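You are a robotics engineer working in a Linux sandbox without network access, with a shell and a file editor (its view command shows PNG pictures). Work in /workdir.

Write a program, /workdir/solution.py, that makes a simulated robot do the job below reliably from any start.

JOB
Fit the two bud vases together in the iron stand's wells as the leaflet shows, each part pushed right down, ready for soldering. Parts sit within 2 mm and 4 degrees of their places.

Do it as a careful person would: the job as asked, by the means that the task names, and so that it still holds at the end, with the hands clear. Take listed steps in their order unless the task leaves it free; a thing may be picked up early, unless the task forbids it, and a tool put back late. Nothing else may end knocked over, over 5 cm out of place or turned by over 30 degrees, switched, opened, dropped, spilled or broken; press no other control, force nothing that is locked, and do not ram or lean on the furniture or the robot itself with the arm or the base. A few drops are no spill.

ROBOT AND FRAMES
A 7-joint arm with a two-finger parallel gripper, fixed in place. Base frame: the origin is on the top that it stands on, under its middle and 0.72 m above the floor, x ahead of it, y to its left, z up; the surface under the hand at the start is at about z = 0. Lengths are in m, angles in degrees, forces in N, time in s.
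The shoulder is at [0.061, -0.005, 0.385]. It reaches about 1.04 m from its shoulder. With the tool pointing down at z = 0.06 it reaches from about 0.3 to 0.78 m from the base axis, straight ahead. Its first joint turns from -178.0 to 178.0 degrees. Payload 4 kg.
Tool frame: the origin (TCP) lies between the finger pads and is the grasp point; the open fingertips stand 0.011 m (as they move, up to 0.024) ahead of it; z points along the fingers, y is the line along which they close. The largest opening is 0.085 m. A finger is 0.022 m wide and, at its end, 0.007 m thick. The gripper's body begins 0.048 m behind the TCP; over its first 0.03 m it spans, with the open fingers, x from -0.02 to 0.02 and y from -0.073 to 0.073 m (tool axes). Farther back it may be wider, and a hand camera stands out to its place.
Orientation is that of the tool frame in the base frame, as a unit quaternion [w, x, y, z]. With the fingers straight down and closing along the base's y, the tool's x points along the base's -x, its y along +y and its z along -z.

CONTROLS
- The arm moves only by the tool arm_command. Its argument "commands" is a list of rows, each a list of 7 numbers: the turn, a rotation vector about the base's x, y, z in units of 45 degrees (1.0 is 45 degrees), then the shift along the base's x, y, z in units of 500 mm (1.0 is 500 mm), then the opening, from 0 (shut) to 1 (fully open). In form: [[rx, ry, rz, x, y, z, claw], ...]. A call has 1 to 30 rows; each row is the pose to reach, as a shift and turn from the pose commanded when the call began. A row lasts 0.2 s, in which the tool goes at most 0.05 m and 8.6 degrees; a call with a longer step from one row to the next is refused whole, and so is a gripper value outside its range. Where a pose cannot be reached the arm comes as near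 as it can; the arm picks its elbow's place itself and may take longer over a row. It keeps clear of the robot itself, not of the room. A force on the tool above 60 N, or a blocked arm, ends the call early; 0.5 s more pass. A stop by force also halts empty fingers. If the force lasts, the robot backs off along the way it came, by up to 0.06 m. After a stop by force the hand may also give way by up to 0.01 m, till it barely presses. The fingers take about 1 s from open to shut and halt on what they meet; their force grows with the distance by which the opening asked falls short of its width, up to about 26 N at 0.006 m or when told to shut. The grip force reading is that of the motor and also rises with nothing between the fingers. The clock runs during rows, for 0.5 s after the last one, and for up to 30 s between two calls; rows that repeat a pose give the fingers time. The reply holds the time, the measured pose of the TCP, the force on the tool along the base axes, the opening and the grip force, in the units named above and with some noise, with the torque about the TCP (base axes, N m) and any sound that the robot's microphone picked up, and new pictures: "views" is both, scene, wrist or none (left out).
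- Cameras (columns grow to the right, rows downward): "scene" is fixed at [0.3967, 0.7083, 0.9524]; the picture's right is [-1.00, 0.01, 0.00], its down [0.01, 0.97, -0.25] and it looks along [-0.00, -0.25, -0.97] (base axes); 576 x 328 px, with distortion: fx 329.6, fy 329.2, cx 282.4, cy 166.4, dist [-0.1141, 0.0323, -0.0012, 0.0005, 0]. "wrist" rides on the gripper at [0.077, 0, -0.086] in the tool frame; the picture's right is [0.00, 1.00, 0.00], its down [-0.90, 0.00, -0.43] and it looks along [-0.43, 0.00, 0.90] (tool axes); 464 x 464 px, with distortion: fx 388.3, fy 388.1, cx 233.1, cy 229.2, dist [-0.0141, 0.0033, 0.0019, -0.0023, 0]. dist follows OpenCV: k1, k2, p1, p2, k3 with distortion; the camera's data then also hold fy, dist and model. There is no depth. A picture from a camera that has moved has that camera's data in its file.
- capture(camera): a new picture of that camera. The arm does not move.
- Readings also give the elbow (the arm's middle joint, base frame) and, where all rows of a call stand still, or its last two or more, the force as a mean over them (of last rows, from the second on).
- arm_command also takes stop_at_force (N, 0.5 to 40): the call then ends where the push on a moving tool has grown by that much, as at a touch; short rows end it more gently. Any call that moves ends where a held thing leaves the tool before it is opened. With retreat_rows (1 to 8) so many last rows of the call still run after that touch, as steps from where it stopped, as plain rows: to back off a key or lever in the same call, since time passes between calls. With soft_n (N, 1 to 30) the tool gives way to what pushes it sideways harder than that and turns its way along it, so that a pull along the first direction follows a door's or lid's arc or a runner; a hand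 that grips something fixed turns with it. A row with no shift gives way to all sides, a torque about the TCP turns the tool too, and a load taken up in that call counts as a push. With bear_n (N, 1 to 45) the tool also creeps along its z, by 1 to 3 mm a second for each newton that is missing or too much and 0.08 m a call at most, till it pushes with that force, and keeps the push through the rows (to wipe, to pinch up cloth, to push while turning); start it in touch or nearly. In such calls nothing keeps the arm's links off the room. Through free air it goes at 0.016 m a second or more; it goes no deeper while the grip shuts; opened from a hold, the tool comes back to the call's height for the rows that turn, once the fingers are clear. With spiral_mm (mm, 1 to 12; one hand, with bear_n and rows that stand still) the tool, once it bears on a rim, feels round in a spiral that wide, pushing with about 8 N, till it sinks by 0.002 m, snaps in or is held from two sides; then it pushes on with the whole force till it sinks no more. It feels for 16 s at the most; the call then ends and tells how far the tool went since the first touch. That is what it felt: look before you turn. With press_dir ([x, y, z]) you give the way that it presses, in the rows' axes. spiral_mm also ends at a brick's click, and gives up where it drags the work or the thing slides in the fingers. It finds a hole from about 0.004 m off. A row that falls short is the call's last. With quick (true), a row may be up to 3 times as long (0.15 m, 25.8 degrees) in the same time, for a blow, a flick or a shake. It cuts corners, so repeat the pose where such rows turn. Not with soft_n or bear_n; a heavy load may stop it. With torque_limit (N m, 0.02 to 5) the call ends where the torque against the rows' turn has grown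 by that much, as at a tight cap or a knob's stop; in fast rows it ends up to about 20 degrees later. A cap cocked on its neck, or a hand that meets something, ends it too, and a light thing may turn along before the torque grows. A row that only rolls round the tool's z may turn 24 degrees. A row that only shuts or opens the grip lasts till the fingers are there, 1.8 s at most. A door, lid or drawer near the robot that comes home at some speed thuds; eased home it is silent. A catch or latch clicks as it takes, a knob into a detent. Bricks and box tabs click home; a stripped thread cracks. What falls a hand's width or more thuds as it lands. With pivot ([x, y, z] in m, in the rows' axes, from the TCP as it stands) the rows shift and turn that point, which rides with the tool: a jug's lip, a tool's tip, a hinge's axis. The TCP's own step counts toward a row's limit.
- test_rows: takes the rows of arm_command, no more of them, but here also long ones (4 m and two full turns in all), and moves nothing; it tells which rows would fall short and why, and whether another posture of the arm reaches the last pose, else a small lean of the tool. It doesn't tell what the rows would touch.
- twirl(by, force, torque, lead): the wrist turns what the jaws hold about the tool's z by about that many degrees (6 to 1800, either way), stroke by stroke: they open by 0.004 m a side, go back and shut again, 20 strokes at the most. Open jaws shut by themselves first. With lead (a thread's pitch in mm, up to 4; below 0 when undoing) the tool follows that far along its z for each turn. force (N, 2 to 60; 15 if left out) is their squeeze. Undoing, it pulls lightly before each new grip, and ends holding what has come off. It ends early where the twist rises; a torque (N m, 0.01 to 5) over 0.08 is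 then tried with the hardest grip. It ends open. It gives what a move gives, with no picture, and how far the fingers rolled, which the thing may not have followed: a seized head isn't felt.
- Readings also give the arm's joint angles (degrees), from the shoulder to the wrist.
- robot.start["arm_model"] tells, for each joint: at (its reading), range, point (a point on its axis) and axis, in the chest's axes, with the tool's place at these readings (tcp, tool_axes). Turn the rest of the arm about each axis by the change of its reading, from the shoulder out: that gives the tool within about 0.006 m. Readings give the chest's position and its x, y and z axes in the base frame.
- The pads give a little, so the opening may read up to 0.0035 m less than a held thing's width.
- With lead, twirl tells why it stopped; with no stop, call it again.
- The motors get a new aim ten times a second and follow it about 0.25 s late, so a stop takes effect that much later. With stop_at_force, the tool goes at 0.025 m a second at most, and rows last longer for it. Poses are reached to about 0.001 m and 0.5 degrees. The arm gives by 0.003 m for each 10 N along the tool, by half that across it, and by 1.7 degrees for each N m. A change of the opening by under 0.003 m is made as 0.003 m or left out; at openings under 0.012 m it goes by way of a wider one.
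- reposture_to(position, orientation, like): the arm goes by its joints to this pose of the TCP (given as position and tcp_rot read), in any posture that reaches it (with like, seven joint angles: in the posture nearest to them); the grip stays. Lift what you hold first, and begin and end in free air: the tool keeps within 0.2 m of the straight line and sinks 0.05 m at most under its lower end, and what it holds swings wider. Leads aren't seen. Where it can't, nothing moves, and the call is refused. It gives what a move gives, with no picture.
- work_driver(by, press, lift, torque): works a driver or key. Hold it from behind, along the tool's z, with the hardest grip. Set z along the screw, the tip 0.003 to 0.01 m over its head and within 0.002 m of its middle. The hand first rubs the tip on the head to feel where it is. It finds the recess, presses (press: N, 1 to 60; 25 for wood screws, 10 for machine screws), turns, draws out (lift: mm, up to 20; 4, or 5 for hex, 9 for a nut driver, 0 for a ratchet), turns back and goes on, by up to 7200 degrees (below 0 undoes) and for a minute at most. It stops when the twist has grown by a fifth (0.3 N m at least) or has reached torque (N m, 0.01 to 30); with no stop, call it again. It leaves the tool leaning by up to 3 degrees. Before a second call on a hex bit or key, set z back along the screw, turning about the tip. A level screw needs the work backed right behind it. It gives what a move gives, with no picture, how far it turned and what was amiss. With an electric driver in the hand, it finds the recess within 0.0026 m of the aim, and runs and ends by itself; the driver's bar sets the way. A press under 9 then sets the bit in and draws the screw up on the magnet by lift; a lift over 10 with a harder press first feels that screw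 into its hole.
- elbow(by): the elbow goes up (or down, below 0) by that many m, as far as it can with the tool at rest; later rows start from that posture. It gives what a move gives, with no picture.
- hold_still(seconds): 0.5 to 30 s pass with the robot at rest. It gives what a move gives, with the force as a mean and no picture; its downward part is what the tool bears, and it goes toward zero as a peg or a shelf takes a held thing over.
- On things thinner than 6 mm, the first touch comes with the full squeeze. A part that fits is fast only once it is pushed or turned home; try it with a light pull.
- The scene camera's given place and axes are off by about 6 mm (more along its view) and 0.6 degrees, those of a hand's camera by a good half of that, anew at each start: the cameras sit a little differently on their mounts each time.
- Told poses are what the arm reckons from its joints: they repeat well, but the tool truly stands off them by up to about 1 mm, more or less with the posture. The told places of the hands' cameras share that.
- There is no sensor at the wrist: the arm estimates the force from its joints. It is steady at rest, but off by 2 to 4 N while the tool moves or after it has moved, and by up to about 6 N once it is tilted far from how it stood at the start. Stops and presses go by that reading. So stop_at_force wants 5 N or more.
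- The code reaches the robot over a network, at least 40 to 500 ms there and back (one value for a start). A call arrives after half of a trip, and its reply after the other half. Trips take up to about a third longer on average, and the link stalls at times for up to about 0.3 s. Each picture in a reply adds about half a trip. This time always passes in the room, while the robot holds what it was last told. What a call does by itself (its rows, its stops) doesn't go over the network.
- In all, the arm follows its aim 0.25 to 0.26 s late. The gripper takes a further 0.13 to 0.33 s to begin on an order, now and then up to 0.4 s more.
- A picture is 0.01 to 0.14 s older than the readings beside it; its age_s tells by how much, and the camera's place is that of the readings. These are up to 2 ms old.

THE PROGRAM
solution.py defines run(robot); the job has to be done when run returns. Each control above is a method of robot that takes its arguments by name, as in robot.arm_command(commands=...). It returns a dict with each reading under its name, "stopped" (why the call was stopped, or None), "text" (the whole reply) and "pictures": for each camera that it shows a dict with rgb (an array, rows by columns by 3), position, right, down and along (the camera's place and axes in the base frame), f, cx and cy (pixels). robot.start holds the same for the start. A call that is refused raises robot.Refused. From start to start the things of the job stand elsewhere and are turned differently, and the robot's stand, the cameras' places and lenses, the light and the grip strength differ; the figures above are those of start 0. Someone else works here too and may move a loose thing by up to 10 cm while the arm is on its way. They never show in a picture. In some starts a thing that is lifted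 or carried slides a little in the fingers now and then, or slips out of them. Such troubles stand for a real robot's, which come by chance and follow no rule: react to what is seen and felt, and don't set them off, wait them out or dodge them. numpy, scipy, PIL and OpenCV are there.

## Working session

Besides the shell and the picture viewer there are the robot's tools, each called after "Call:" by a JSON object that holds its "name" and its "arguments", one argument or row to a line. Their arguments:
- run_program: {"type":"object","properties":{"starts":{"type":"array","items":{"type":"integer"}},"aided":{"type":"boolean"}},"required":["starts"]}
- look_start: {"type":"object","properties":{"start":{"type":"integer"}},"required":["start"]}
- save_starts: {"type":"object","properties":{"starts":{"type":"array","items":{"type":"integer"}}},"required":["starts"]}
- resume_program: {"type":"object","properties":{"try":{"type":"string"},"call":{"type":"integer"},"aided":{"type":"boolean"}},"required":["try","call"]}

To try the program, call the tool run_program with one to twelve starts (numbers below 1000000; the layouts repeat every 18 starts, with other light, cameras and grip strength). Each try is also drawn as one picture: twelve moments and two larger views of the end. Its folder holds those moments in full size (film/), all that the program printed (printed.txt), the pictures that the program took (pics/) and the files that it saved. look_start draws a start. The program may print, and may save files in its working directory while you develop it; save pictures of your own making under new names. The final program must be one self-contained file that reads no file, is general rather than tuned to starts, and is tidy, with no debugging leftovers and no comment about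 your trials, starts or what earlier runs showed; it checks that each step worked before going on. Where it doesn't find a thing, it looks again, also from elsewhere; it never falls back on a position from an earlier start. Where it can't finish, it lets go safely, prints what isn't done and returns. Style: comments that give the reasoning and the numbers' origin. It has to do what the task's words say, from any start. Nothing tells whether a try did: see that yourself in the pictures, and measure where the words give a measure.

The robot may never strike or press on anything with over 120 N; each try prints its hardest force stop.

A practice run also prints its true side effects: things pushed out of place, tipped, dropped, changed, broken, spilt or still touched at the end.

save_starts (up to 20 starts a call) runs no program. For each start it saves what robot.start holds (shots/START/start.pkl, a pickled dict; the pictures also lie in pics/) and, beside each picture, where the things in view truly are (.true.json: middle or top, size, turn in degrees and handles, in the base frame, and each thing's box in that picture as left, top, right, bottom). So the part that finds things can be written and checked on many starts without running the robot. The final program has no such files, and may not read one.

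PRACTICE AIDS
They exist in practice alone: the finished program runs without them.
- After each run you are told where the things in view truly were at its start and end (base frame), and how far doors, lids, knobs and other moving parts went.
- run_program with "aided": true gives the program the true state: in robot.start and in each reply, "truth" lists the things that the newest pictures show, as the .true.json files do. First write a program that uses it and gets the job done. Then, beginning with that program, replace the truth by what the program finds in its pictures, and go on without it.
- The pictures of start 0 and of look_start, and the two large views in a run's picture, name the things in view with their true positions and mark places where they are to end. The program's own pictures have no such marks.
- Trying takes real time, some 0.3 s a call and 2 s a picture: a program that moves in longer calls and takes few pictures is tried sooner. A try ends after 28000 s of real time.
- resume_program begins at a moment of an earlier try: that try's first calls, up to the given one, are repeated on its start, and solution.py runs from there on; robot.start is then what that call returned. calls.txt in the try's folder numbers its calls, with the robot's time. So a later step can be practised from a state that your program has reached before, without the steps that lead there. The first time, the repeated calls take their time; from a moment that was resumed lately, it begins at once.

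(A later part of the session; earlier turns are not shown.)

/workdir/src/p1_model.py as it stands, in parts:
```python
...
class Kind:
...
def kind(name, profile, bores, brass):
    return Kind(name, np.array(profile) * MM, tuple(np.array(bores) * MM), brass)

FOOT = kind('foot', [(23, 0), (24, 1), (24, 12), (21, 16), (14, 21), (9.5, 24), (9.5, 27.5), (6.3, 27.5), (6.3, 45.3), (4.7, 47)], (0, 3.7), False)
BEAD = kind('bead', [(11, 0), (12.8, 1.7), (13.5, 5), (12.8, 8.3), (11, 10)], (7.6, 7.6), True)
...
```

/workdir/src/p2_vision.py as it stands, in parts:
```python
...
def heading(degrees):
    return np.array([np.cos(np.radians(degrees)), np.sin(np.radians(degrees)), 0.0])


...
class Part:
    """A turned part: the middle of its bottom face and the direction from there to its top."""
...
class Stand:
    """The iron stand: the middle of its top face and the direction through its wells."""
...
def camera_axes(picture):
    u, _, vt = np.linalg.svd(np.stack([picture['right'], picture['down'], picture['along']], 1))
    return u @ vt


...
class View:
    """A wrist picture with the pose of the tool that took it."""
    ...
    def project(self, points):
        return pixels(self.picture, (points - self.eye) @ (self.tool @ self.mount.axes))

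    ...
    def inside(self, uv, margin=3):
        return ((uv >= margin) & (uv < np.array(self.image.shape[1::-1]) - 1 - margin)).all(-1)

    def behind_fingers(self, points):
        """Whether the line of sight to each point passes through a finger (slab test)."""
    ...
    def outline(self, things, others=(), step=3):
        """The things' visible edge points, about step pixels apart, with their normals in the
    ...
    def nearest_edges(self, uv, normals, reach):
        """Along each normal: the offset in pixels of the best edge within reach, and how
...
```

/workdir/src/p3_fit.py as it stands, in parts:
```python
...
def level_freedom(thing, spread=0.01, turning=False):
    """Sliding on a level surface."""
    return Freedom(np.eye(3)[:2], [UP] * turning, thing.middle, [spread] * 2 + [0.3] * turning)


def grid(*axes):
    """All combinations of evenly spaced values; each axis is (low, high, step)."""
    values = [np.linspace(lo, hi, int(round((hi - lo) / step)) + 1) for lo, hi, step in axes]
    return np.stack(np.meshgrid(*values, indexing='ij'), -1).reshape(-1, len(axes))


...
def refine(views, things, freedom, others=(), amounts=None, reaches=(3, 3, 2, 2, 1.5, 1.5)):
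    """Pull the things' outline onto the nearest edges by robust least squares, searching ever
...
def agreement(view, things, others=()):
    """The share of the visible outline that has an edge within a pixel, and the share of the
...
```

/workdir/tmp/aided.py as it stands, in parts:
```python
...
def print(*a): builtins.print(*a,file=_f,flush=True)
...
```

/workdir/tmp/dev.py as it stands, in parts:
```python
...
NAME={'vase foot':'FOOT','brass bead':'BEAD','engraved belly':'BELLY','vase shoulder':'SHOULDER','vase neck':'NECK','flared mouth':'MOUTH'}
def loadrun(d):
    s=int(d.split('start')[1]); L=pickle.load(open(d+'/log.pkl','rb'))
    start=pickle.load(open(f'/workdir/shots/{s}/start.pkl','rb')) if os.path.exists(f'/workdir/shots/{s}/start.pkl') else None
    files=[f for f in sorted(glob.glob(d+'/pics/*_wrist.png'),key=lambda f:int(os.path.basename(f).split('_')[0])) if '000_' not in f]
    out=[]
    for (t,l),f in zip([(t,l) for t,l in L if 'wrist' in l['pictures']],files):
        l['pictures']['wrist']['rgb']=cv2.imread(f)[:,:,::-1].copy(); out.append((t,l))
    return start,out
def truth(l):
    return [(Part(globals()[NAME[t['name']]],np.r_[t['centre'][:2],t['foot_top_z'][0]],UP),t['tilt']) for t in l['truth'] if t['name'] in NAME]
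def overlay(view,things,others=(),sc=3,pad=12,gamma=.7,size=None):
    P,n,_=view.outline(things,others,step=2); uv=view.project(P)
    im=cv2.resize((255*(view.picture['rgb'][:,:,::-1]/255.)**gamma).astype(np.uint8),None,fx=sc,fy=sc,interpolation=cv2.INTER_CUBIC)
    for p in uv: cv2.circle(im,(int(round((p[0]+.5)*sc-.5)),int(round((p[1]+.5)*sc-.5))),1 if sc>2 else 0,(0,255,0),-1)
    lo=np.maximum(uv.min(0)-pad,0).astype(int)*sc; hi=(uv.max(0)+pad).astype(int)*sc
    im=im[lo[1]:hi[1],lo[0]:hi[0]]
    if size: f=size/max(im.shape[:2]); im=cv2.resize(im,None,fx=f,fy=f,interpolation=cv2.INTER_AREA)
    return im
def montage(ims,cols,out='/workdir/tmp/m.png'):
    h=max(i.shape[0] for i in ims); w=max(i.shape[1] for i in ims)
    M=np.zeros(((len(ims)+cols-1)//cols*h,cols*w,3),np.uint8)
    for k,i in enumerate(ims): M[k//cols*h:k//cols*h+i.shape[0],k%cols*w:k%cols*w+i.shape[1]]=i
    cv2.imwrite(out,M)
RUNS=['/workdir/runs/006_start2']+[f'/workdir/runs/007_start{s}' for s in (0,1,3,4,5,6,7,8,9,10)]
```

View /workdir/tmp/m.png

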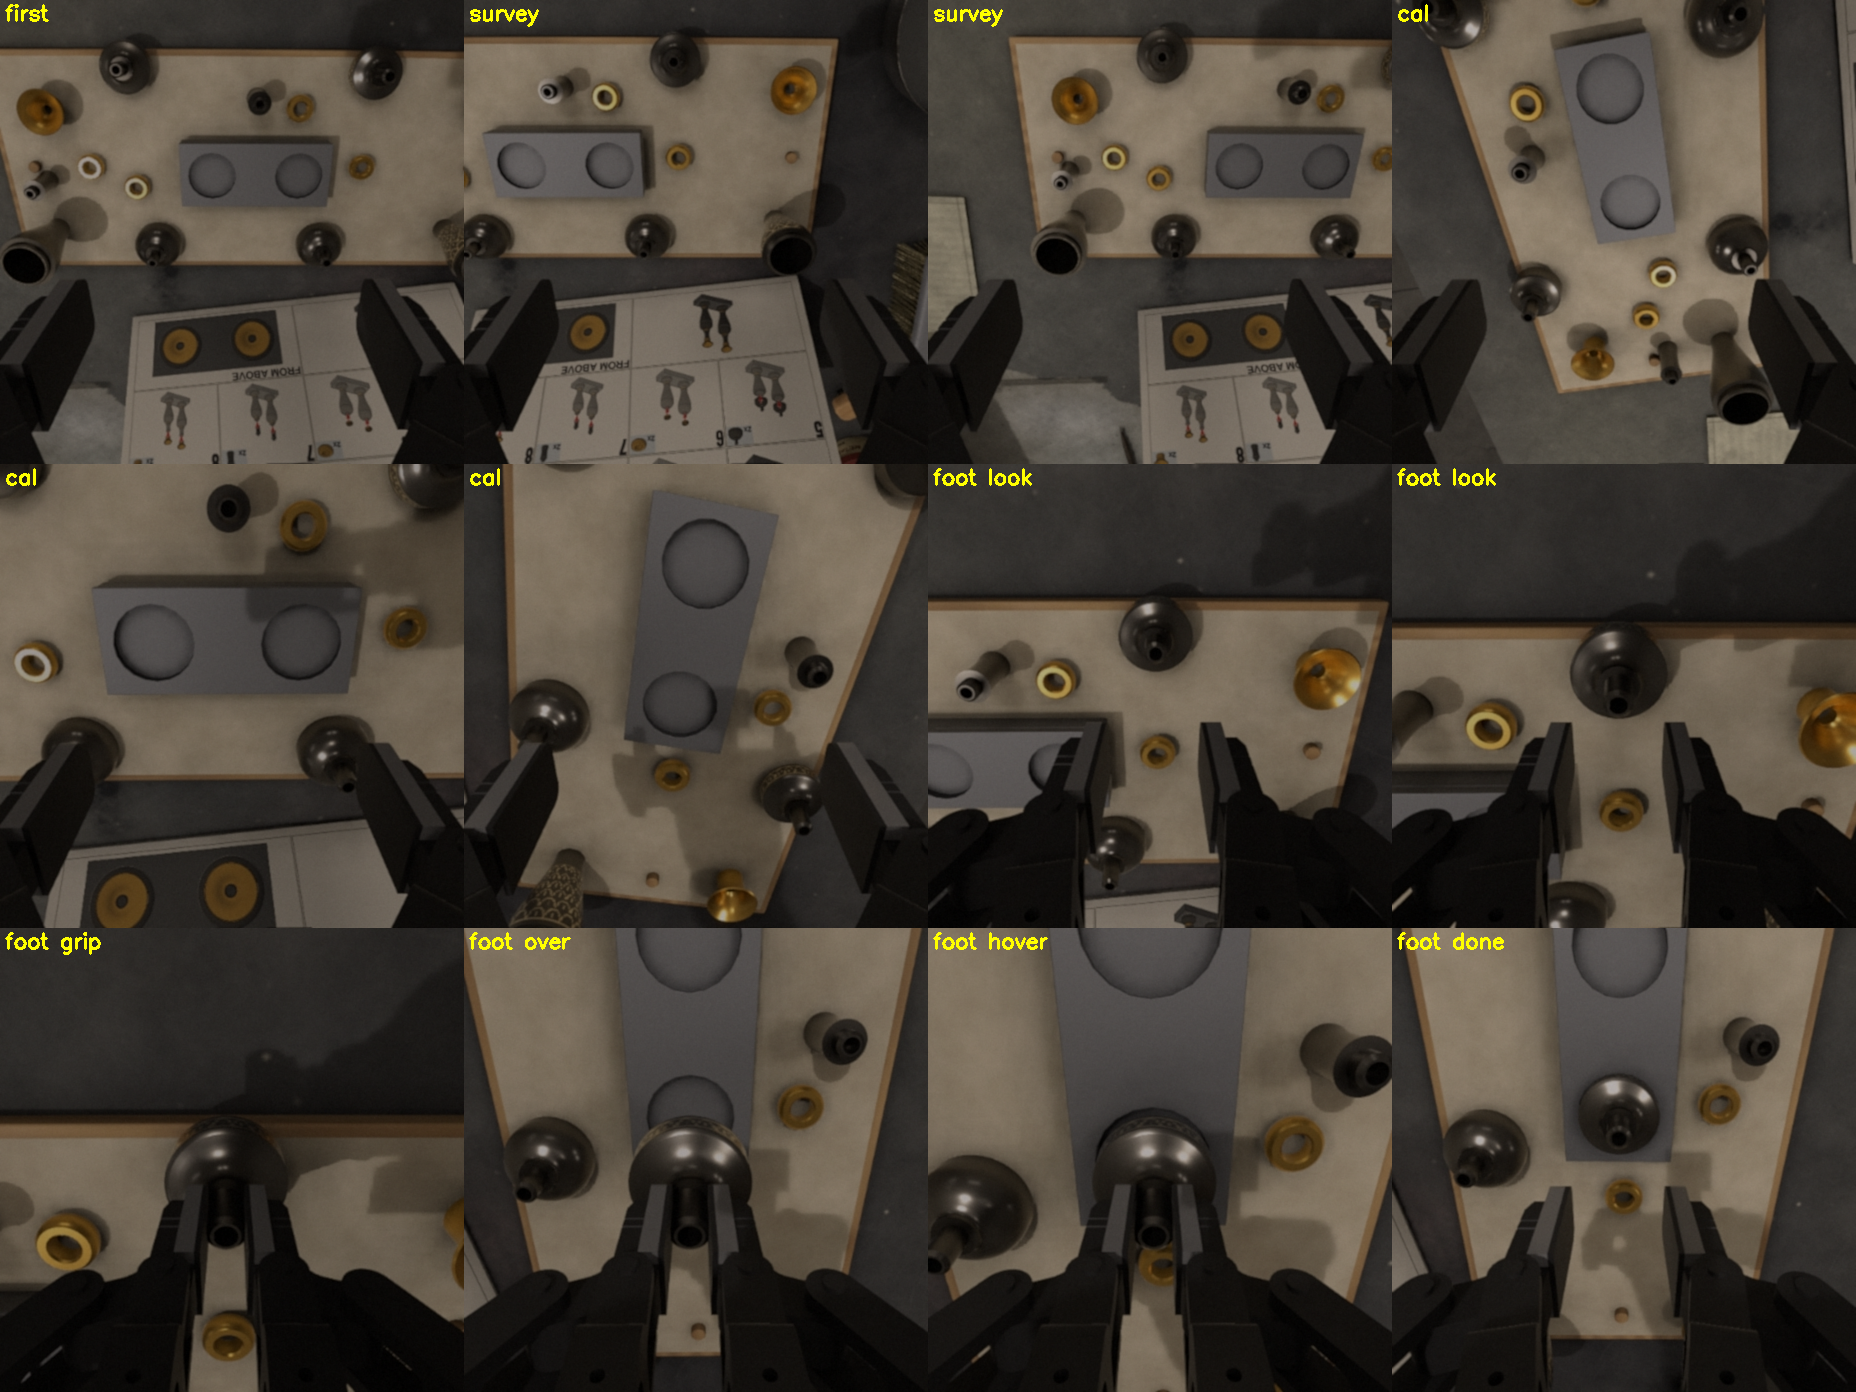

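```bash
cd /workdir && cat > tmp/t2.py <<'EOF'
exec(open('/workdir/tmp/dev.py').read())
cal=pickle.load(open('/workdir/tmp/cal.pkl','rb'))
import collections
best=collections.defaultdict(list)
for d in RUNS[:6]:
    start,L=loadrun(d); m=cal[d]
    for t,l in L:
        v=View(l,m); T=truth(l)
        for p,tilt in T:
            if tilt or abs(p.base[2]-.012)>.001: continue
            oth=[q for q,_ in T if q is not p]
            r=v.eye-p.middle; el=np.degrees(np.arcsin(r[2]/np.linalg.norm(r)))
            if np.linalg.norm(r)>.22 or el>62: continue
            try: P,n,s=v.outline([p],oth)
            except Exception as e: continue
            if s>.97:
                q=refine([v],[p],level_freedom(p,.001),oth)
                best[p.kind.name].append((np.linalg.norm(r)*np.sin(np.radians(el))**2,overlay(v,q,oth,sc=5,size=380)))
ims=[]
for k in KINDS:
    b=sorted(best[k.name],key=lambda x:x[0]); print(k.name,len(b))
    b=b[:12:3]
    ims+=[x[1] for x in b]+[np.zeros((5,5,3),np.uint8)]*(4-len(b))
montage(ims[:12],4,'/workdir/tmp/m.png'); montage(ims[12:],4,'/workdir/tmp/m2.png')
EOF
time python3 tmp/t2.py
```

```text
foot 0
bead 34
belly 0
shoulder 4
neck 12
mouth 0
real	0m11.304s
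user	0m9.731s
sys	0m0.836s
```

View /workdir/tmp/m.png

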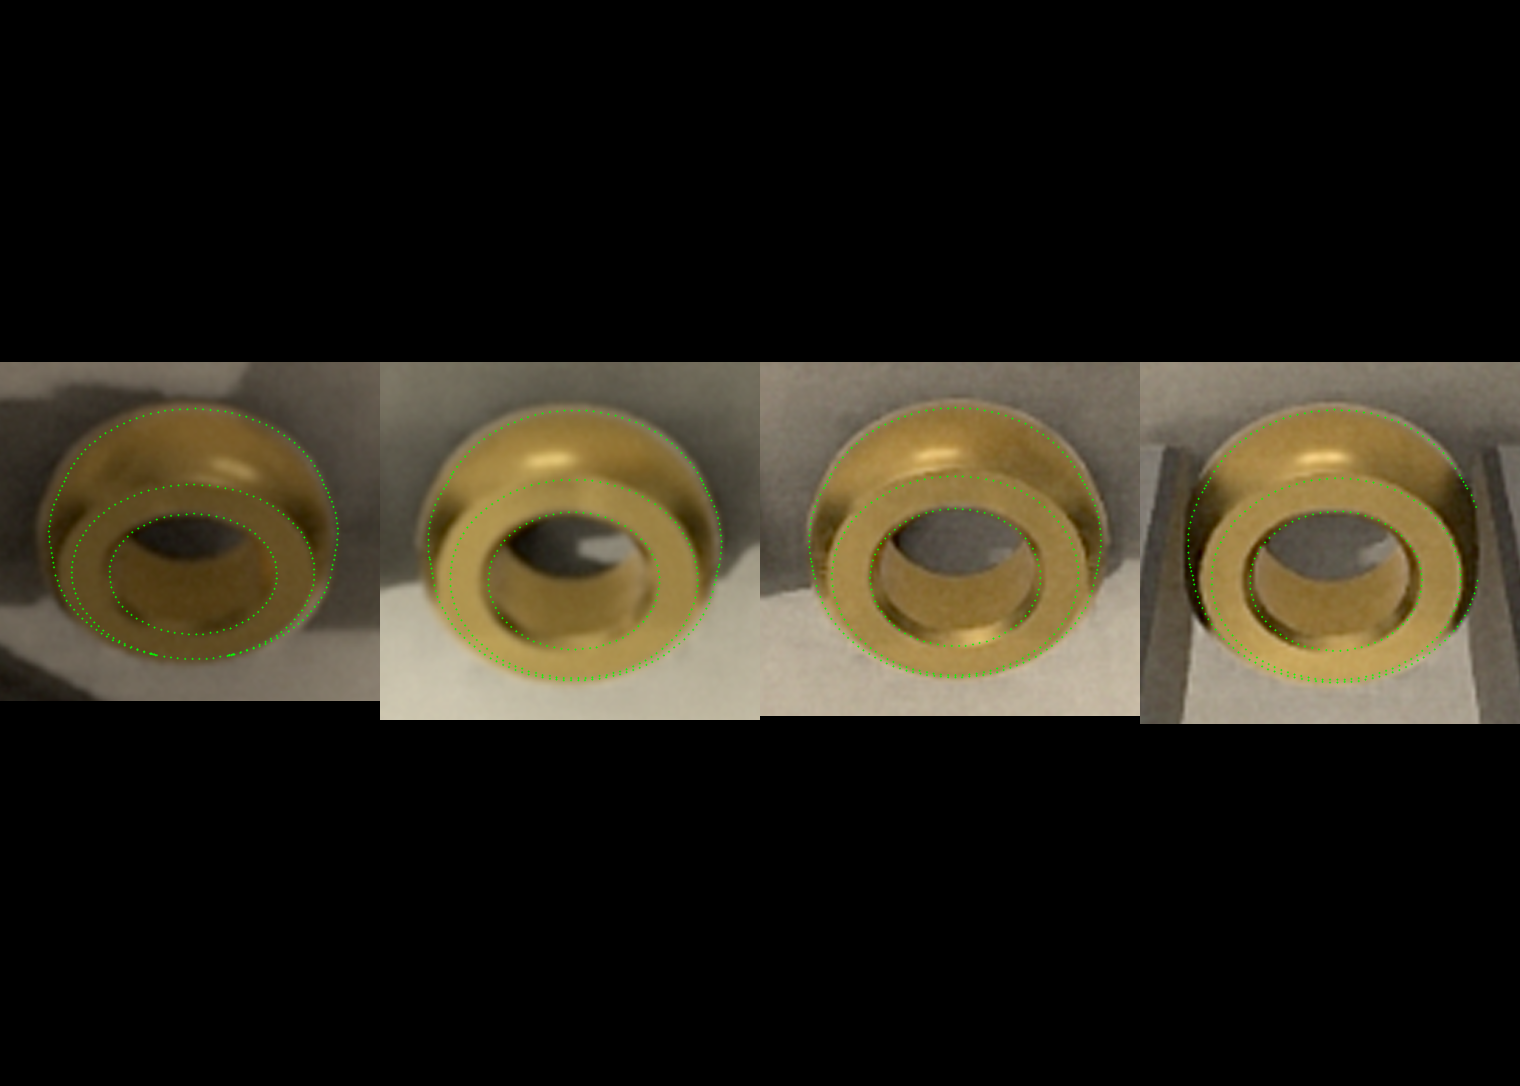

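View /workdir/tmp/m2.png

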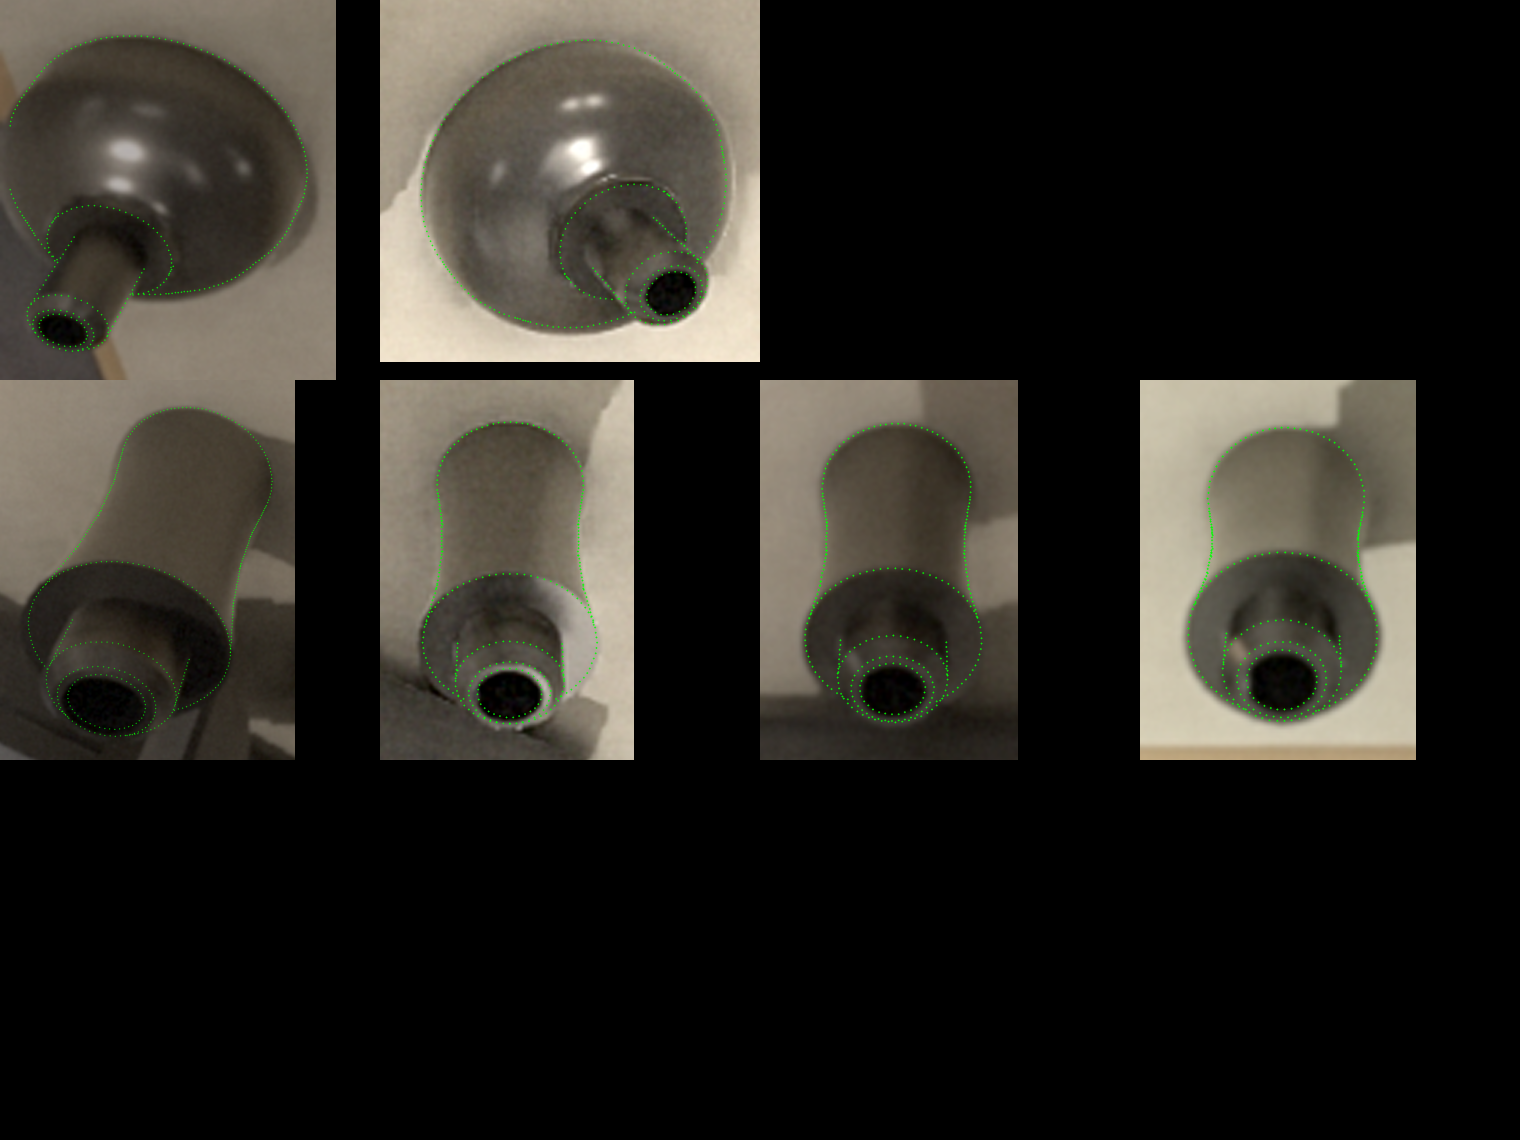

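```bash
cd /workdir && cat > tmp/prof.py <<'EOF'
exec(open('/workdir/tmp/dev.py').read())
cal=pickle.load(open('/workdir/tmp/cal.pkl','rb'))
import collections
samples=collections.defaultdict(list)
for d in RUNS:
    start,L=loadrun(d); m=cal[d]
    for t,l in L:
        v=View(l,m); T=truth(l); used=False
        for p,tilt in T:
            if tilt or abs(p.base[2]-.012)>.001: continue
            oth=[q for q,_ in T if q is not p and np.linalg.norm(q.base-p.base)<.15]
            r=v.eye-p.middle
            if np.linalg.norm(r)>.26 : continue
            if not v.inside(v.project(p.middle),25): continue
            if 'grip' in t or 'lifted' in t: continue
            P,n,s=v.outline([p],oth)
            if s>.7:
                el=np.degrees(np.arcsin(r[2]/np.linalg.norm(r)))
                samples[p.kind.name].append((np.linalg.norm(r)*np.sin(np.radians(el))**2/s**2,v,p,oth))
        v.image=v.image.astype(np.uint8) if 0 else v.image
    for k in samples: samples[k]=sorted(samples[k],key=lambda x:x[0])[:60]
out={k:[(x[0],{**x[1].picture},x[1].tcp,x[1].width,x[1].mount,x[2].base,[(o.kind.name,o.base) for o in x[3]]) for x in s] for k,s in samples.items()}
pickle.dump(out,open('/workdir/tmp/samples.pkl','wb'))
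ims=[]
for k in (FOOT,BELLY,MOUTH):
    for _,v,p,oth in samples[k.name][:40:8]:
        q=refine([v],[p],level_freedom(p,.001),oth); ims.append(overlay(v,q,oth,sc=5,size=380))
montage(ims,5)
EOF
time python3 tmp/prof.py
```

```text
real	0m16.863s
user	0m14.721s
sys	0m2.207s
```

View /workdir/tmp/m.png

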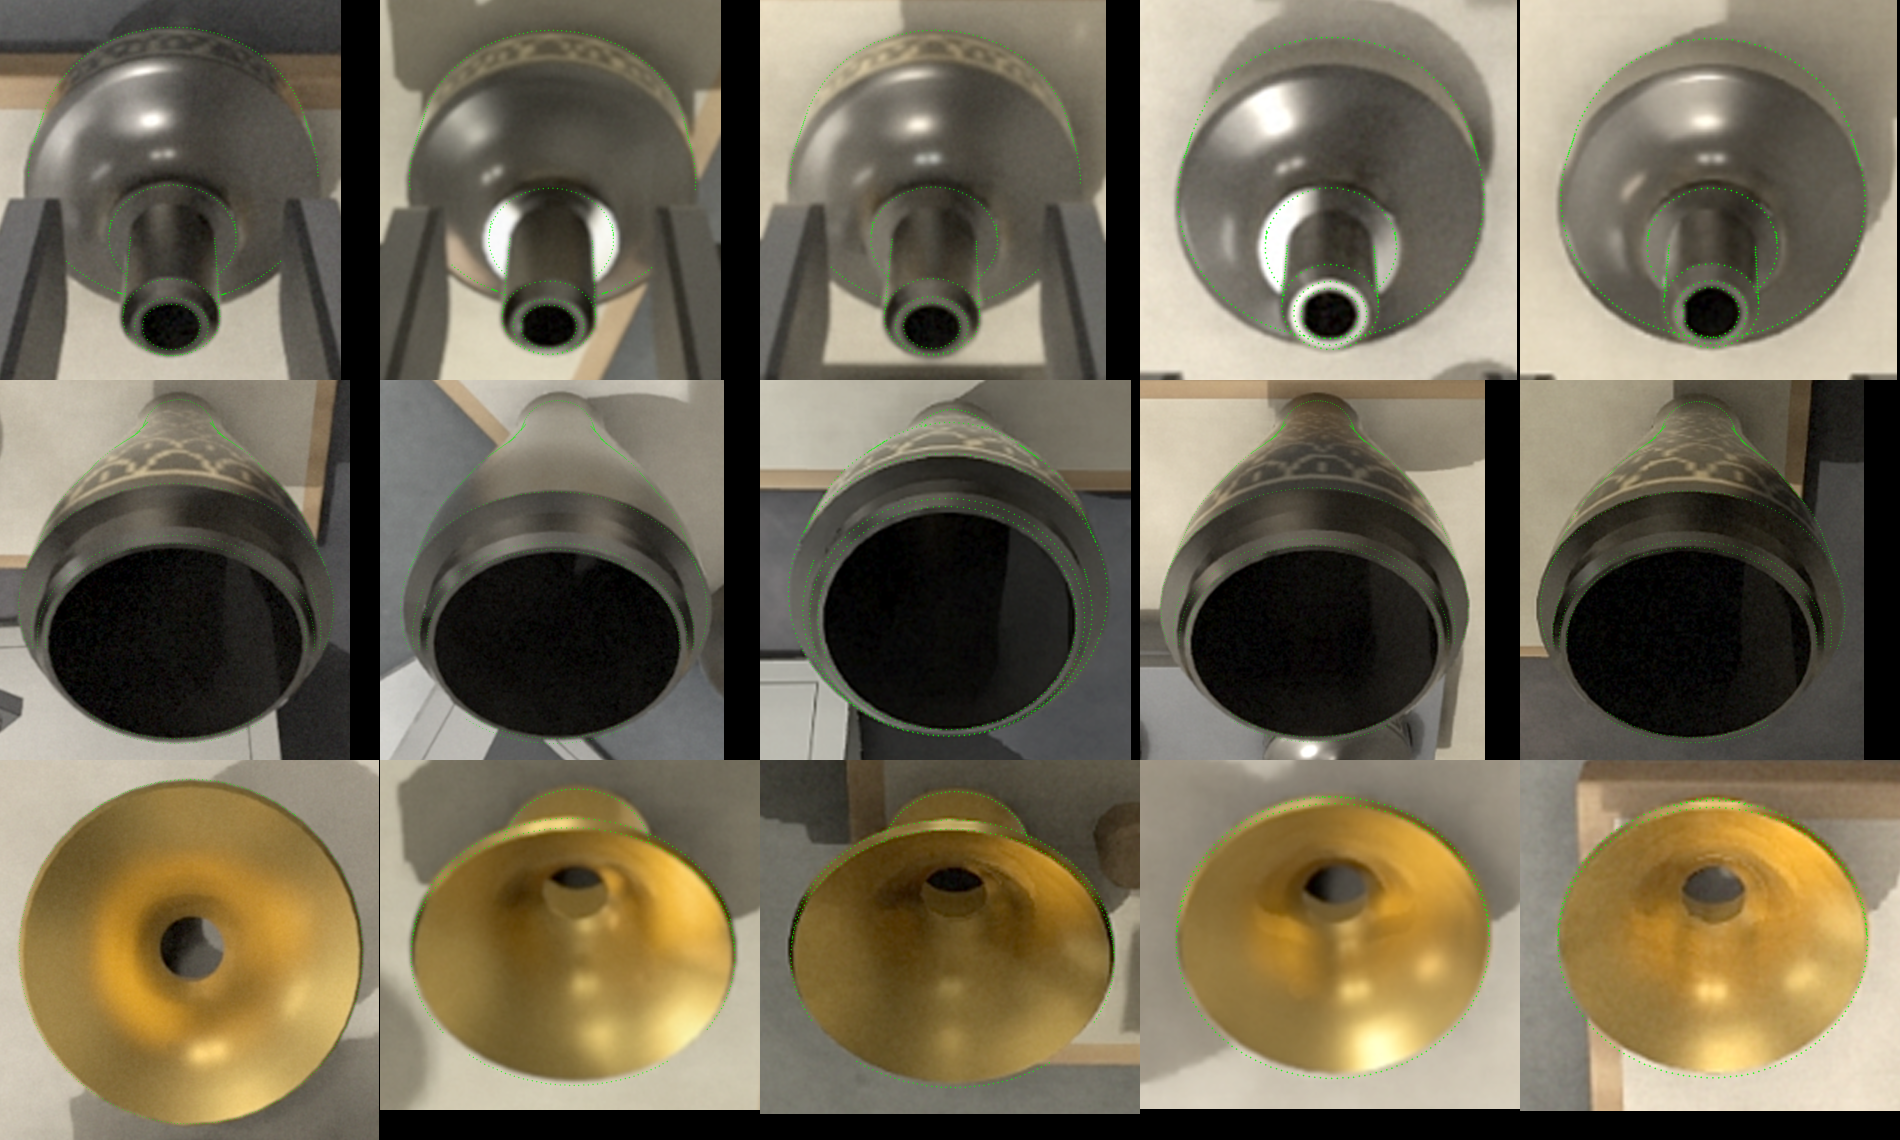

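```bash
cd /workdir && cat > tmp/prof2.py <<'EOF'
exec(open('/workdir/tmp/dev.py').read())
S=pickle.load(open('/workdir/tmp/samples.pkl','rb'))
K={k.name:k for k in KINDS}
K['foot']=kind('foot', [(23, 0), (24, 1), (24, 9), (20.5, 12.5), (14, 19), (10, 24), (10, 27.5), (6.3, 27.5), (6.3, 45.3), (4.7, 47)], (0, 3.7), False)
K['belly']=kind('belly', [(12, 0), (12.5, 10), (16, 28), (22.5, 48), (26.3, 64), (27, 78), (23.7, 78), (23.7, 83.3), (22.3, 85)], (7.6, 21), False)
K['mouth']=kind('mouth', [(12, 0), (12, 11), (14, 18), (22, 26.4), (21.2, 28)], (7.6, 0), True)
K['bead']=kind('bead', [(11.6, 0), (13.1, 2.3), (13.6, 5), (13.1, 7.7), (11.6, 10)], (7.6, 7.6), True)
def mk(s):
    v=View.__new__(View); _,v.picture,v.tcp,v.width,v.mount,b,o=s
    v.tool=camera_axes(v.picture)@v.mount.told_axes.T
    v.image=cv2.GaussianBlur(v.picture['rgb'].astype(np.float32),(0,0),.7); v._maps={}
    return v,b,[Part(K[n],q,UP) for n,q in o]
res={}
for name in K:
    V=[mk(s) for s in S[name]]; k0=k=K[name]; pos=[b for _,b,_ in V]
    n=len(k.profile); tot=np.zeros(2*n+1)
    for it,reach in enumerate((3,3,2,2,1.5,1.5,1.5)):
        H=np.zeros((2*n+1,)*2); g=np.zeros(2*n+1); ag=[]
        for i,(v,b,o) in enumerate(V):
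            p=Part(k,pos[i],UP); p=refine([v],[p],level_freedom(p,.002),o,reaches=(reach,reach))[0]; pos[i]=p.base
            P,N,_=v.outline([p],o); uv=v.project(P); off,cl=v.nearest_edges(uv,N,reach); ag.append(agreement(v,[p],o)[0])
            d=P-p.base; r=np.hypot(d[:,0],d[:,1]); z=d[:,2]; er=np.c_[d[:,:2]/r[:,None],0*r]
            sl=lambda e:((v.project(P+1e-4*e)-uv)*N).sum(1)/1e-4*MM
            sr,sz,sx,sy=sl(er),sl(UP),sl(np.eye(3)[0]),sl(np.eye(3)[1])
            J=np.zeros((len(P),2*n+1))
            for j in range(len(P)):
                q=np.array([r[j],z[j]])
                if abs(z[j]-k.height)<1e-6 and abs(r[j]-k.bores[1])<1e-6: J[j,-1]=sr[j]; J[j,2*n-1]=sz[j]; continue
                a=k.profile[:-1]; e=np.diff(k.profile,axis=0); f=np.clip(((q-a)*e).sum(1)/(e*e).sum(1),0,1); m=np.linalg.norm(a+f[:,None]*e-q,axis=1).argmin()
                for mm,w in ((m,1-f[m]),(m+1,f[m])): J[j,2*mm]+=w*sr[j]; J[j,2*mm+1]+=w*sz[j]
            w=cl/(1+(off/(reach/3))**2); A=np.c_[sx,sy]
            Ai=np.linalg.inv((A.T*w)@A+np.eye(2)*3); B=(J.T*w)@A
            H+=(J.T*w)@J-B@Ai@B.T; g+=(J.T*w)@off-B@Ai@((A.T*w)@off)
        pr=np.ones(2*n+1)*60; pr[1]=1e7; pr[2*n-1]=1e7; pr[3:2*n-1:2]=300
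        # keep flat steps flat
        C=np.zeros_like(H)
        for j in range(n-1):
            for c in (0,1):
                if abs(k0.profile[j,c]-k0.profile[j+1,c])<1e-9:
                    e=np.zeros(2*n+1); e[2*j+c]=1; e[2*j+2+c]=-1; C+=1e7*np.outer(e,e)
        st=np.linalg.solve(H+np.diag(pr)+C,g-pr*tot); tot+=st
        prof=k0.profile+np.round(tot[:-1].reshape(-1,2),3)*MM
        prof[:,1]=np.maximum.accumulate(prof[:,1])
        k=Kind(name,prof,(k0.bores[0],k0.bores[1]+tot[-1]*MM*(k0.bores[1]>0)),k0.brass)
        if it in(0,6): print(name,it,'agree %.3f'%np.mean(ag),'pos err mean',np.mean([pos[i]-V[i][1] for i in range(len(V))],0)*1e3,'sd',np.std([pos[i]-V[i][1] for i in range(len(V))],0)*1e3)
    print(name,[tuple(x) for x in np.round(k.profile*1e3,1).tolist()],np.round(np.array(k.bores)*1e3,1))
EOF
time python3 tmp/prof2.py
```

```text
foot 0 agree 0.478 pos err mean [-0.24  -0.062  0.   ] sd [0.359 0.37  0.   ]
foot 6 agree 0.537 pos err mean [-0.342 -0.024  0.   ] sd [0.575 0.513 0.   ]
foot [(23.0, 0.0), (24.0, 0.9), (24.0, 9.2), (20.5, 12.5), (14.0, 19.0), (10.1, 24.0), (10.1, 27.6), (6.4, 27.6), (6.4, 45.3), (5.0, 47.0)] [0.  3.8]
bead 0 agree 0.637 pos err mean [-0.247  0.148  0.   ] sd [0.483 0.447 0.   ]
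bead 6 agree 0.785 pos err mean [-0.341  0.155  0.   ] sd [0.574 0.521 0.   ]
bead [(11.7, 0.0), (13.6, 2.0), (13.9, 4.9), (13.4, 7.6), (11.6, 10.0)] [7.6 7.9]
belly 0 agree 0.450 pos err mean [0.001 0.123 0.   ] sd [0.262 0.274 0.   ]
belly 6 agree 0.613 pos err mean [-0.195  0.095  0.   ] sd [0.414 0.402 0.   ]
belly [(13.1, 0.0), (13.0, 10.0), (16.4, 28.0), (22.6, 48.0), (26.5, 64.0), (27.1, 78.0), (23.1, 78.0), (23.1, 83.4), (22.2, 85.0)] [ 7.6 20.5]
shoulder 0 agree 0.558 pos err mean [-0.082  0.101  0.   ] sd [0.39  0.353 0.   ]
shoulder 6 agree 0.693 pos err mean [-0.14   0.116  0.   ] sd [0.463 0.401 0.   ]
shoulder [(27.2, 0.0), (26.8, 7.0), (25.3, 14.2), (18.0, 21.0), (10.6, 26.0), (10.6, 29.0), (6.4, 29.0), (6.4, 46.3), (5.0, 48.0)] [24.5  3.8]
neck 0 agree 0.532 pos err mean [-0.087  0.112  0.   ] sd [0.495 0.349 0.   ]
neck 6 agree 0.753 pos err mean [-0.343  0.093  0.   ] sd [0.559 0.464 0.   ]
neck [(11.0, 0.0), (9.5, 9.0), (9.3, 18.0), (9.4, 27.0), (11.0, 35.9), (6.5, 35.9), (6.5, 43.3), (5.0, 45.0)] [7.6 3.9]
mouth 0 agree 0.721 pos err mean [-0.245  0.263  0.   ] sd [0.454 0.427 0.   ]
mouth 6 agree 0.778 pos err mean [-0.241  0.254  0.   ] sd [0.491 0.453 0.   ]
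mouth [(12.1, 0.0), (12.1, 11.0), (14.0, 18.0), (22.1, 26.7), (21.3, 28.0)] [7.6 0. ]
real	0m49.278s
user	0m48.324s
sys	0m0.428s
```

```bash
cd /workdir && python3 - <<'EOF'
import re
s=open('src/p1_model.py').read()
i=s.index("FOOT = kind"); j=s.index("KINDS = ")
s=s[:i]+'''FOOT = kind('foot', [(23, 0), (24, 1), (24, 9), (20.5, 12.5), (14, 19), (10, 24), (10, 27.5), (6.4, 27.5), (6.4, 45.4), (5, 47)], (0, 3.8), False)
BEAD = kind('bead', [(11.6, 0), (13.4, 2.2), (13.8, 5), (13.4, 7.8), (11.6, 10)], (7.9, 7.9), True)
BELLY = kind('belly', [(13, 0), (13, 10), (16.4, 28), (22.6, 48), (26.5, 64), (27, 78), (23.1, 78), (23.1, 83.5), (22.2, 85)], (7.9, 20.5), False)
SHOULDER = kind('shoulder', [(27.1, 0), (26.8, 7), (25.2, 14), (18, 21), (10.6, 26), (10.6, 29), (6.4, 29), (6.4, 46.4), (5, 48)], (24.5, 3.8), False)
NECK = kind('neck', [(11, 0), (9.5, 9), (9.3, 18), (9.5, 27), (11, 36), (6.4, 36), (6.4, 43.4), (5, 45)], (7.9, 3.8), False)
MOUTH = kind('mouth', [(12, 0), (12, 11), (14, 18), (22, 26.7), (21.3, 28)], (7.9, 0), True)
'''+s[j:]
open('src/p1_model.py','w').write(s)
EOF
grep -h "INHAND" -B0 runs/007_start*/dbg.txt runs/006_start2/dbg.txt | head -0; for d in runs/007_start* runs/006_start2; do echo $d; grep -E "==|INHAND|LOST|MOVED|resync" $d/dbg.txt | awk '/==/{h=$0;n=0;next}{if(n<3)print h,$0;n++}' | cut -c1-170; done
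```

```text
runs/007_start0
== foot -1    ! resync 80.0 [0.3654, 0.4277, 0.1681] [-2.   2.5 -3.6] None
== foot 1    ! INHAND 101.4 (array([-0.2, -1.6,  0.4]), 0) 0.0127 None
runs/007_start1
    ! resync 0.7 [0.0227, 0.4589, 0.3147] [  0.   -0.2 -55.3] stopped in row 1: the arm was blocked (arm near the robot's body); the commanded pose is now the measured on
== foot -1    ! resync 36.3 [0.4874, 0.4319, 0.1748] [119.7   7.7   0.2] stopped in row 1: the held thing left the tool; the commanded pose is now the measured one
== foot -1    ! INHAND 38.0 (array([ 19.4, 121.3,  82.1]), 0) 0.0 None
== foot -1    ! LOST [0.49  0.432 0.012] [('foot', array([0.49 , 0.434, 0.012]), 0)]
== foot 1    ! INHAND 85.1 (array([-0.3, -0.1,  2.7]), 0) 0.0127 None
== foot 1    ! INHAND 86.9 (array([-0.2,  0.1,  3. ]), 0) 0.0127 None
== belly 1    ! MOVED at 0.045 []
== belly 1    ! resync 213.5 [0.3196, 0.3841, 0.081] [ 4.6  2.5 10.6] None
== belly 1    ! resync 214.7 [0.3143, 0.3816, 0.0909] [ -5.3  -2.5 -10.1] stopped in row 4: the held thing left the tool; the commanded pose is now the measured one
runs/007_start10
runs/007_start3
== belly -1    ! INHAND 172.6 (array([-1.7,  0.3,  1. ]), 0) 0.0535 None
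== neck 1    ! INHAND 406.1 (array([ 1.4, -1.2, -0.6]), 0) 0.0199 None
runs/007_start4
== foot -1    ! resync 44.1 [0.3124, 0.3695, 0.1747] [-55.3 -55.3   0.2] stopped in row 4: the held thing left the tool; the commanded pose is now the measured one
== foot -1    ! INHAND 45.9 (array([-83.5, -39.5,  81.8]), 0) 0.0 None
== foot -1    ! LOST [0.293 0.35  0.012] [('foot', array([0.3  , 0.361, 0.012]), 0)]
== foot 1    ! INHAND 105.4 (array([ 1.3,  0.9, -0. ]), 0) 0.0128 None
== belly 1    ! INHAND 251.8 (array([0.1, 0.4, 2. ]), 0) 0.0533 None
== belly 1    ! INHAND 253.9 (array([0.6, 0.8, 2.9]), 0) 0.0533 None
== bead 1    ! INHAND 390.4 (array([ 2.1,  0.5, -1.1]), 0) 0.0268 None
== bead 1    ! INHAND 399.1 (array([ 2.6,  0.6, -0.5]), 0) 0.0268 None
== bead 1    ! INHAND 401.2 (array([ 2. ,  0.8, -1.1]), 0) 0.0268 None
== mouth 1    ! INHAND 549.9 (array([ 1.3, -0.1,  1. ]), 0) 0.0428 None
runs/007_start5
== foot -1    ! INHAND 46.0 (array([-2. ,  0.7,  0.4]), 0) 0.0129 None
== bead -1    ! INHAND 105.5 (array([-1.6,  0.4,  0.3]), 1) 0.0267 None
== bead -1    ! resync 113.8 [0.5591, 0.0415, 0.0816] [ -0.2   1.7 -19.1] stopped in row 4: it sank and bears again, or is held from two sides; the commanded pose is now 
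== bead 1    ! INHAND 138.8 (array([-0.8, -1.3, -0.5]), 0) 0.0264 None
== bead 1    ! INHAND 140.6 (array([-0.9, -1.4, -0.1]), 0) 0.0264 None
== bead 1    ! resync 147.6 [0.5594, 0.1277, 0.0815] [ -1.9  -2.  -19.3] stopped in row 4: it sank and bears again, or is held from two sides; the commanded pose is now t
== belly -1    ! MOVED at 0.045 []
== belly -1    ! resync 177.7 [0.6409, 0.249, 0.0769] [ 5.8 -1.  11. ] None
== belly -1    ! resync 179.0 [0.6348, 0.2499, 0.086] [ -6.1   0.9 -10.9] stopped in row 4: the held thing left the tool; the commanded pose is now the measured one
runs/007_start6
== bead 1    ! INHAND 165.6 (array([ 1.7, -0.1,  0. ]), 0) 0.0267 None
== belly -1    ! resync 236.7 [0.4037, 0.3919, 0.2299] [ 0.5  0.7 -3.9] None
== belly 1    ! INHAND 258.9 (array([ 1.8, -0.6, -0.3]), 0) 0.0535 None
== belly 1    ! resync 269.2 [0.3395, 0.4551, 0.1437] [-1.7  2.  -9.2] stopped in row 4: it sank and bears again, or is held from two sides; the commanded pose is now the
== shoulder -1    ! INHAND 297.0 (array([0.7, 1.1, 1.1]), 0) 0.0127 None
== shoulder -1    ! resync 299.0 [0.2229, 0.4705, 0.2189] [ -0.    0.4 -48.1] stopped in row 5: the held thing left the tool; the commanded pose is now the measured one
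== shoulder -1    ! INHAND 304.3 (array([-95.5, -69.9, 198.7]), 0) 0.0 None
== bead -1    ! INHAND 399.0 (array([ 0.4,  1.3, -0.8]), 0) 0.0265 None
== neck 1    ! INHAND 517.4 (array([ 0.2,  1.6, 18.4]), 1) 0.0205 None
== neck 1    ! INHAND 525.1 (array([ 0.4,  0.8, 18.6]), 1) 0.0205 None
== neck 1    ! resync 527.5 [0.3411, 0.4539, 0.2402] [0.5 1.  4.8] None
== mouth 1    ! MOVED at 0.11 []
runs/007_start7
runs/007_start8
== neck 1    ! INHAND 453.8 (array([ 0.1, -1. ,  1.9]), 0) 0.0199 None
== neck 1    ! INHAND 456.0 (array([-0.1, -0.5,  1.7]), 0) 0.0199 None
== mouth 1    ! INHAND 532.8 (array([-0.1,  1.5,  1.9]), 6) 0.0437 None
== mouth 1    ! INHAND 534.9 (array([-0.1,  1.7,  1.8]), 6) 0.0437 None
runs/007_start9
== foot -1    ! MOVED at 0.045 []
== shoulder -1    ! resync 277.9 [0.5118, 0.0884, 0.2858] [-0.8 -0.9 -3.2] None
runs/006_start2grep: runs/006_start2/dbg.txt: No such file or directory
```

```bash
cd /workdir && cat > tmp/t3.py <<'EOF'
exec(open('/workdir/tmp/dev.py').read())
print(os.listdir('shots/0'),os.listdir('shots/0/pics'))
for s in range(18):
    T={}
    for f in glob.glob(f'shots/{s}/pics/*.true.json'):
        J=json.load(open(f)); J=J if isinstance(J,list) else J.get('things',J)
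        for t in J: T[t['name'],tuple(t.get('centre',t.get('top',[0])))]=t
    P=[np.array(k[1]) for k in T if k[0] in NAME]
    print(s,len(P),[(k[0],k[1],T[k].get('size'),T[k].get('yaw')) for k in T if k[0] not in NAME])
EOF
python3 tmp/t3.py | cut -c1-420
```

```text
['start.pkl', 'pics'] ['000_wrist.true.json', '000_scene.png', '000_wrist.json', '000_scene.json', '000_scene.true.json', '000_wrist.png']
0 14 [('hand brush', (0.544, 0.085, 0.039), [0.284, 0.036, 0.078], -129.0), ('water dish', (0.705, 0.274, 0.028), [0.17, 0.166, 0.056], 135.0)]
1 14 [('bud vase leaflet', (0.161, 0.233, 0.133), [0.42, 0.193, 0.265], 140.0), ('holding cord', (-0.334, 0.558, 0.186), None, None)]
2 14 [('iron soldering stand', (0.51, 0.135, 0.023), [0.156, 0.068, 0.022], 90.0), ('vase parts board', (0.51, 0.135, 0.01), [0.54, 0.24, 0.02], 90.0)]
3 14 [('bud vase leaflet', (0.138, 0.254, 0.133), [0.42, 0.193, 0.265], 129.0), ('iron soldering stand', (0.336, 0.456, 0.023), [0.156, 0.068, 0.022], 135.0)]
4 14 [('hand brush', (0.544, 0.085, 0.039), [0.284, 0.036, 0.078], -129.0), ('water dish', (0.705, 0.274, 0.028), [0.17, 0.166, 0.056], 135.0)]
5 14 [('iron soldering stand', (0.56, 0.085, 0.023), [0.156, 0.068, 0.022], 90.0), ('vase parts board', (0.56, 0.085, 0.01), [0.54, 0.24, 0.02], 90.0)]
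6 14 [('hand brush', (0.58, 0.049, 0.039), [0.284, 0.036, 0.078], -129.0), ('nail brush', (0.396, -0.092, 0.017), [0.095, 0.036, 0.034], 173.0)]
7 14 [('hand brush', (0.544, 0.085, 0.039), [0.284, 0.036, 0.078], -129.0), ('bud vase leaflet', (0.184, 0.195, 0.133), [0.42, 0.193, 0.265], 131.0)]
8 14 [('bud vase leaflet', (0.158, 0.204, 0.133), [0.42, 0.193, 0.265], 138.0), ('iron soldering stand', (0.301, 0.421, 0.023), [0.156, 0.068, 0.022], 135.0)]
9 14 [('hand brush', (0.395, -0.275, 0.039), [0.284, 0.036, 0.078], -174.0), ('water dish', (0.642, -0.255, 0.028), [0.17, 0.166, 0.056], 90.0)]
10 14 [('hand brush', (0.395, -0.275, 0.039), [0.284, 0.036, 0.078], -174.0), ('water dish', (0.642, -0.255, 0.028), [0.17, 0.166, 0.056], 90.0)]
11 14 [('bud vase leaflet', (0.098, 0.278, 0.133), [0.42, 0.193, 0.265], 133.0), ('iron soldering stand', (0.336, 0.456, 0.023), [0.156, 0.068, 0.022], 135.0)]
12 14 [('bud vase leaflet', (0.207, 0.211, 0.133), [0.42, 0.193, 0.265], 139.0), ('iron soldering stand', (0.336, 0.456, 0.023), [0.156, 0.068, 0.022], 135.0)]
13 14 [('bud vase leaflet', (0.264, 0.131, 0.133), [0.42, 0.193, 0.265], 87.0), ('iron soldering stand', (0.51, 0.135, 0.023), [0.156, 0.068, 0.022], 90.0)]
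14 14 [('hand brush', (0.544, 0.085, 0.039), [0.284, 0.036, 0.078], -129.0), ('water dish', (0.705, 0.274, 0.028), [0.17, 0.166, 0.056], 135.0)]
15 14 [('bud vase leaflet', (0.118, 0.269, 0.133), [0.42, 0.193, 0.265], 137.0), ('iron soldering stand', (0.336, 0.456, 0.023), [0.156, 0.068, 0.022], 135.0)]
16 14 [('hand brush', (0.544, 0.085, 0.039), [0.284, 0.036, 0.078], -129.0), ('nail brush', (0.361, -0.057, 0.017), [0.095, 0.036, 0.034], 173.0)]
17 14 [('iron soldering stand', (0.56, 0.085, 0.023), [0.156, 0.068, 0.022], 90.0), ('vase parts board', (0.56, 0.085, 0.01), [0.54, 0.24, 0.02], 90.0)]
```

```bash
cd /workdir && cat > tmp/t4.py <<'EOF'
exec(open('/workdir/tmp/dev.py').read())
cal=pickle.load(open('/workdir/tmp/cal.pkl','rb'))
ims=[]
for d in RUNS:
    start,L=loadrun(d); m=cal[d]
    t=[t for t in L[0][1]['truth'] if 'stand' in t['name']][0]
    st=Stand(np.r_[t['centre'][:2],STAND_TOP],heading(t['yaw']))
    g=grid((-.25,.25,.01),(-.1,.1,.01)); P=st.base*[1,1,0]+g[:,:1]*st.axis+g[:,1:]*np.cross(UP,st.axis)+UP*BOARD_TOP
    W=[]
    for t,l in L[:110:7]:
        v=View(l,m); uv=v.project(P); ok=v.inside(uv)&~v.behind_fingers(P); u=np.round(uv[ok]).astype(int)
        if ok.sum()>100: W.append(np.percentile(v.image[u[:,1],u[:,0]],70,axis=0))
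    print(d[-7:],W[0].round(),np.array(W)[:,1].round())
    v=View(L[1][1],m); c=v.image/W[0]
    sat=1-c[...,2]/np.maximum(c[...,0],.05); br=c.mean(2)
    out=np.full(c.shape,200,np.uint8); out[br<.6]=130;out[br<.45]=60; out[(sat>.22)&(br>.15)]=(0,0,255); out[(sat>.4)&(br>.15)]=(0,255,255)
    ims+=[np.vstack([v.picture['rgb'][:300,:,::-1],out[:300]])]
montage(ims[:8],4)
EOF
python3 tmp/t4.py
```

```text
_start2 [233. 214. 184.] [214. 174. 209. 192. 204. 217. 173. 177. 198. 189. 189. 203. 194. 192.]
_start0 [117. 105.  88.] [105. 102. 103. 101.  92. 101. 103.  81.  64. 114. 116. 111. 116. 103.  82.]
_start1 [194. 180. 153.] [180. 153. 173. 192. 197. 180. 179. 169. 135.]
_start3 [153. 142. 113.] [142. 138. 159. 155. 143. 153. 108. 141. 134. 153. 142. 140. 153. 153. 163.]
_start4 [213. 205. 174.] [205. 192. 154. 207. 201. 194. 203.  94. 157. 171. 210. 223. 202. 198. 188. 125.]
_start5 [167. 159. 137.] [159. 173. 189. 181. 163. 187. 169.]
_start6 [242. 230. 203.] [230. 188. 205. 209. 180. 190. 175. 209. 163. 199. 200. 176. 201. 179. 187.]
_start7 [194. 186. 168.] [186. 178. 205. 183. 168. 188. 184. 178. 187. 174. 171. 178. 184. 178. 176.]
_start8 [191. 180. 157.] [180. 201. 169. 182. 176. 195. 190. 177. 161. 189. 200. 192. 187. 179. 214. 212.]
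_start9 [220. 215. 191.] [215. 187. 179. 176. 144. 102. 164. 176. 184. 175. 194. 191. 189. 159. 202.]
start10 [181. 169. 141.] [169. 152. 186. 173. 175. 182. 173. 189. 191. 191. 169. 172. 180. 164.]
```

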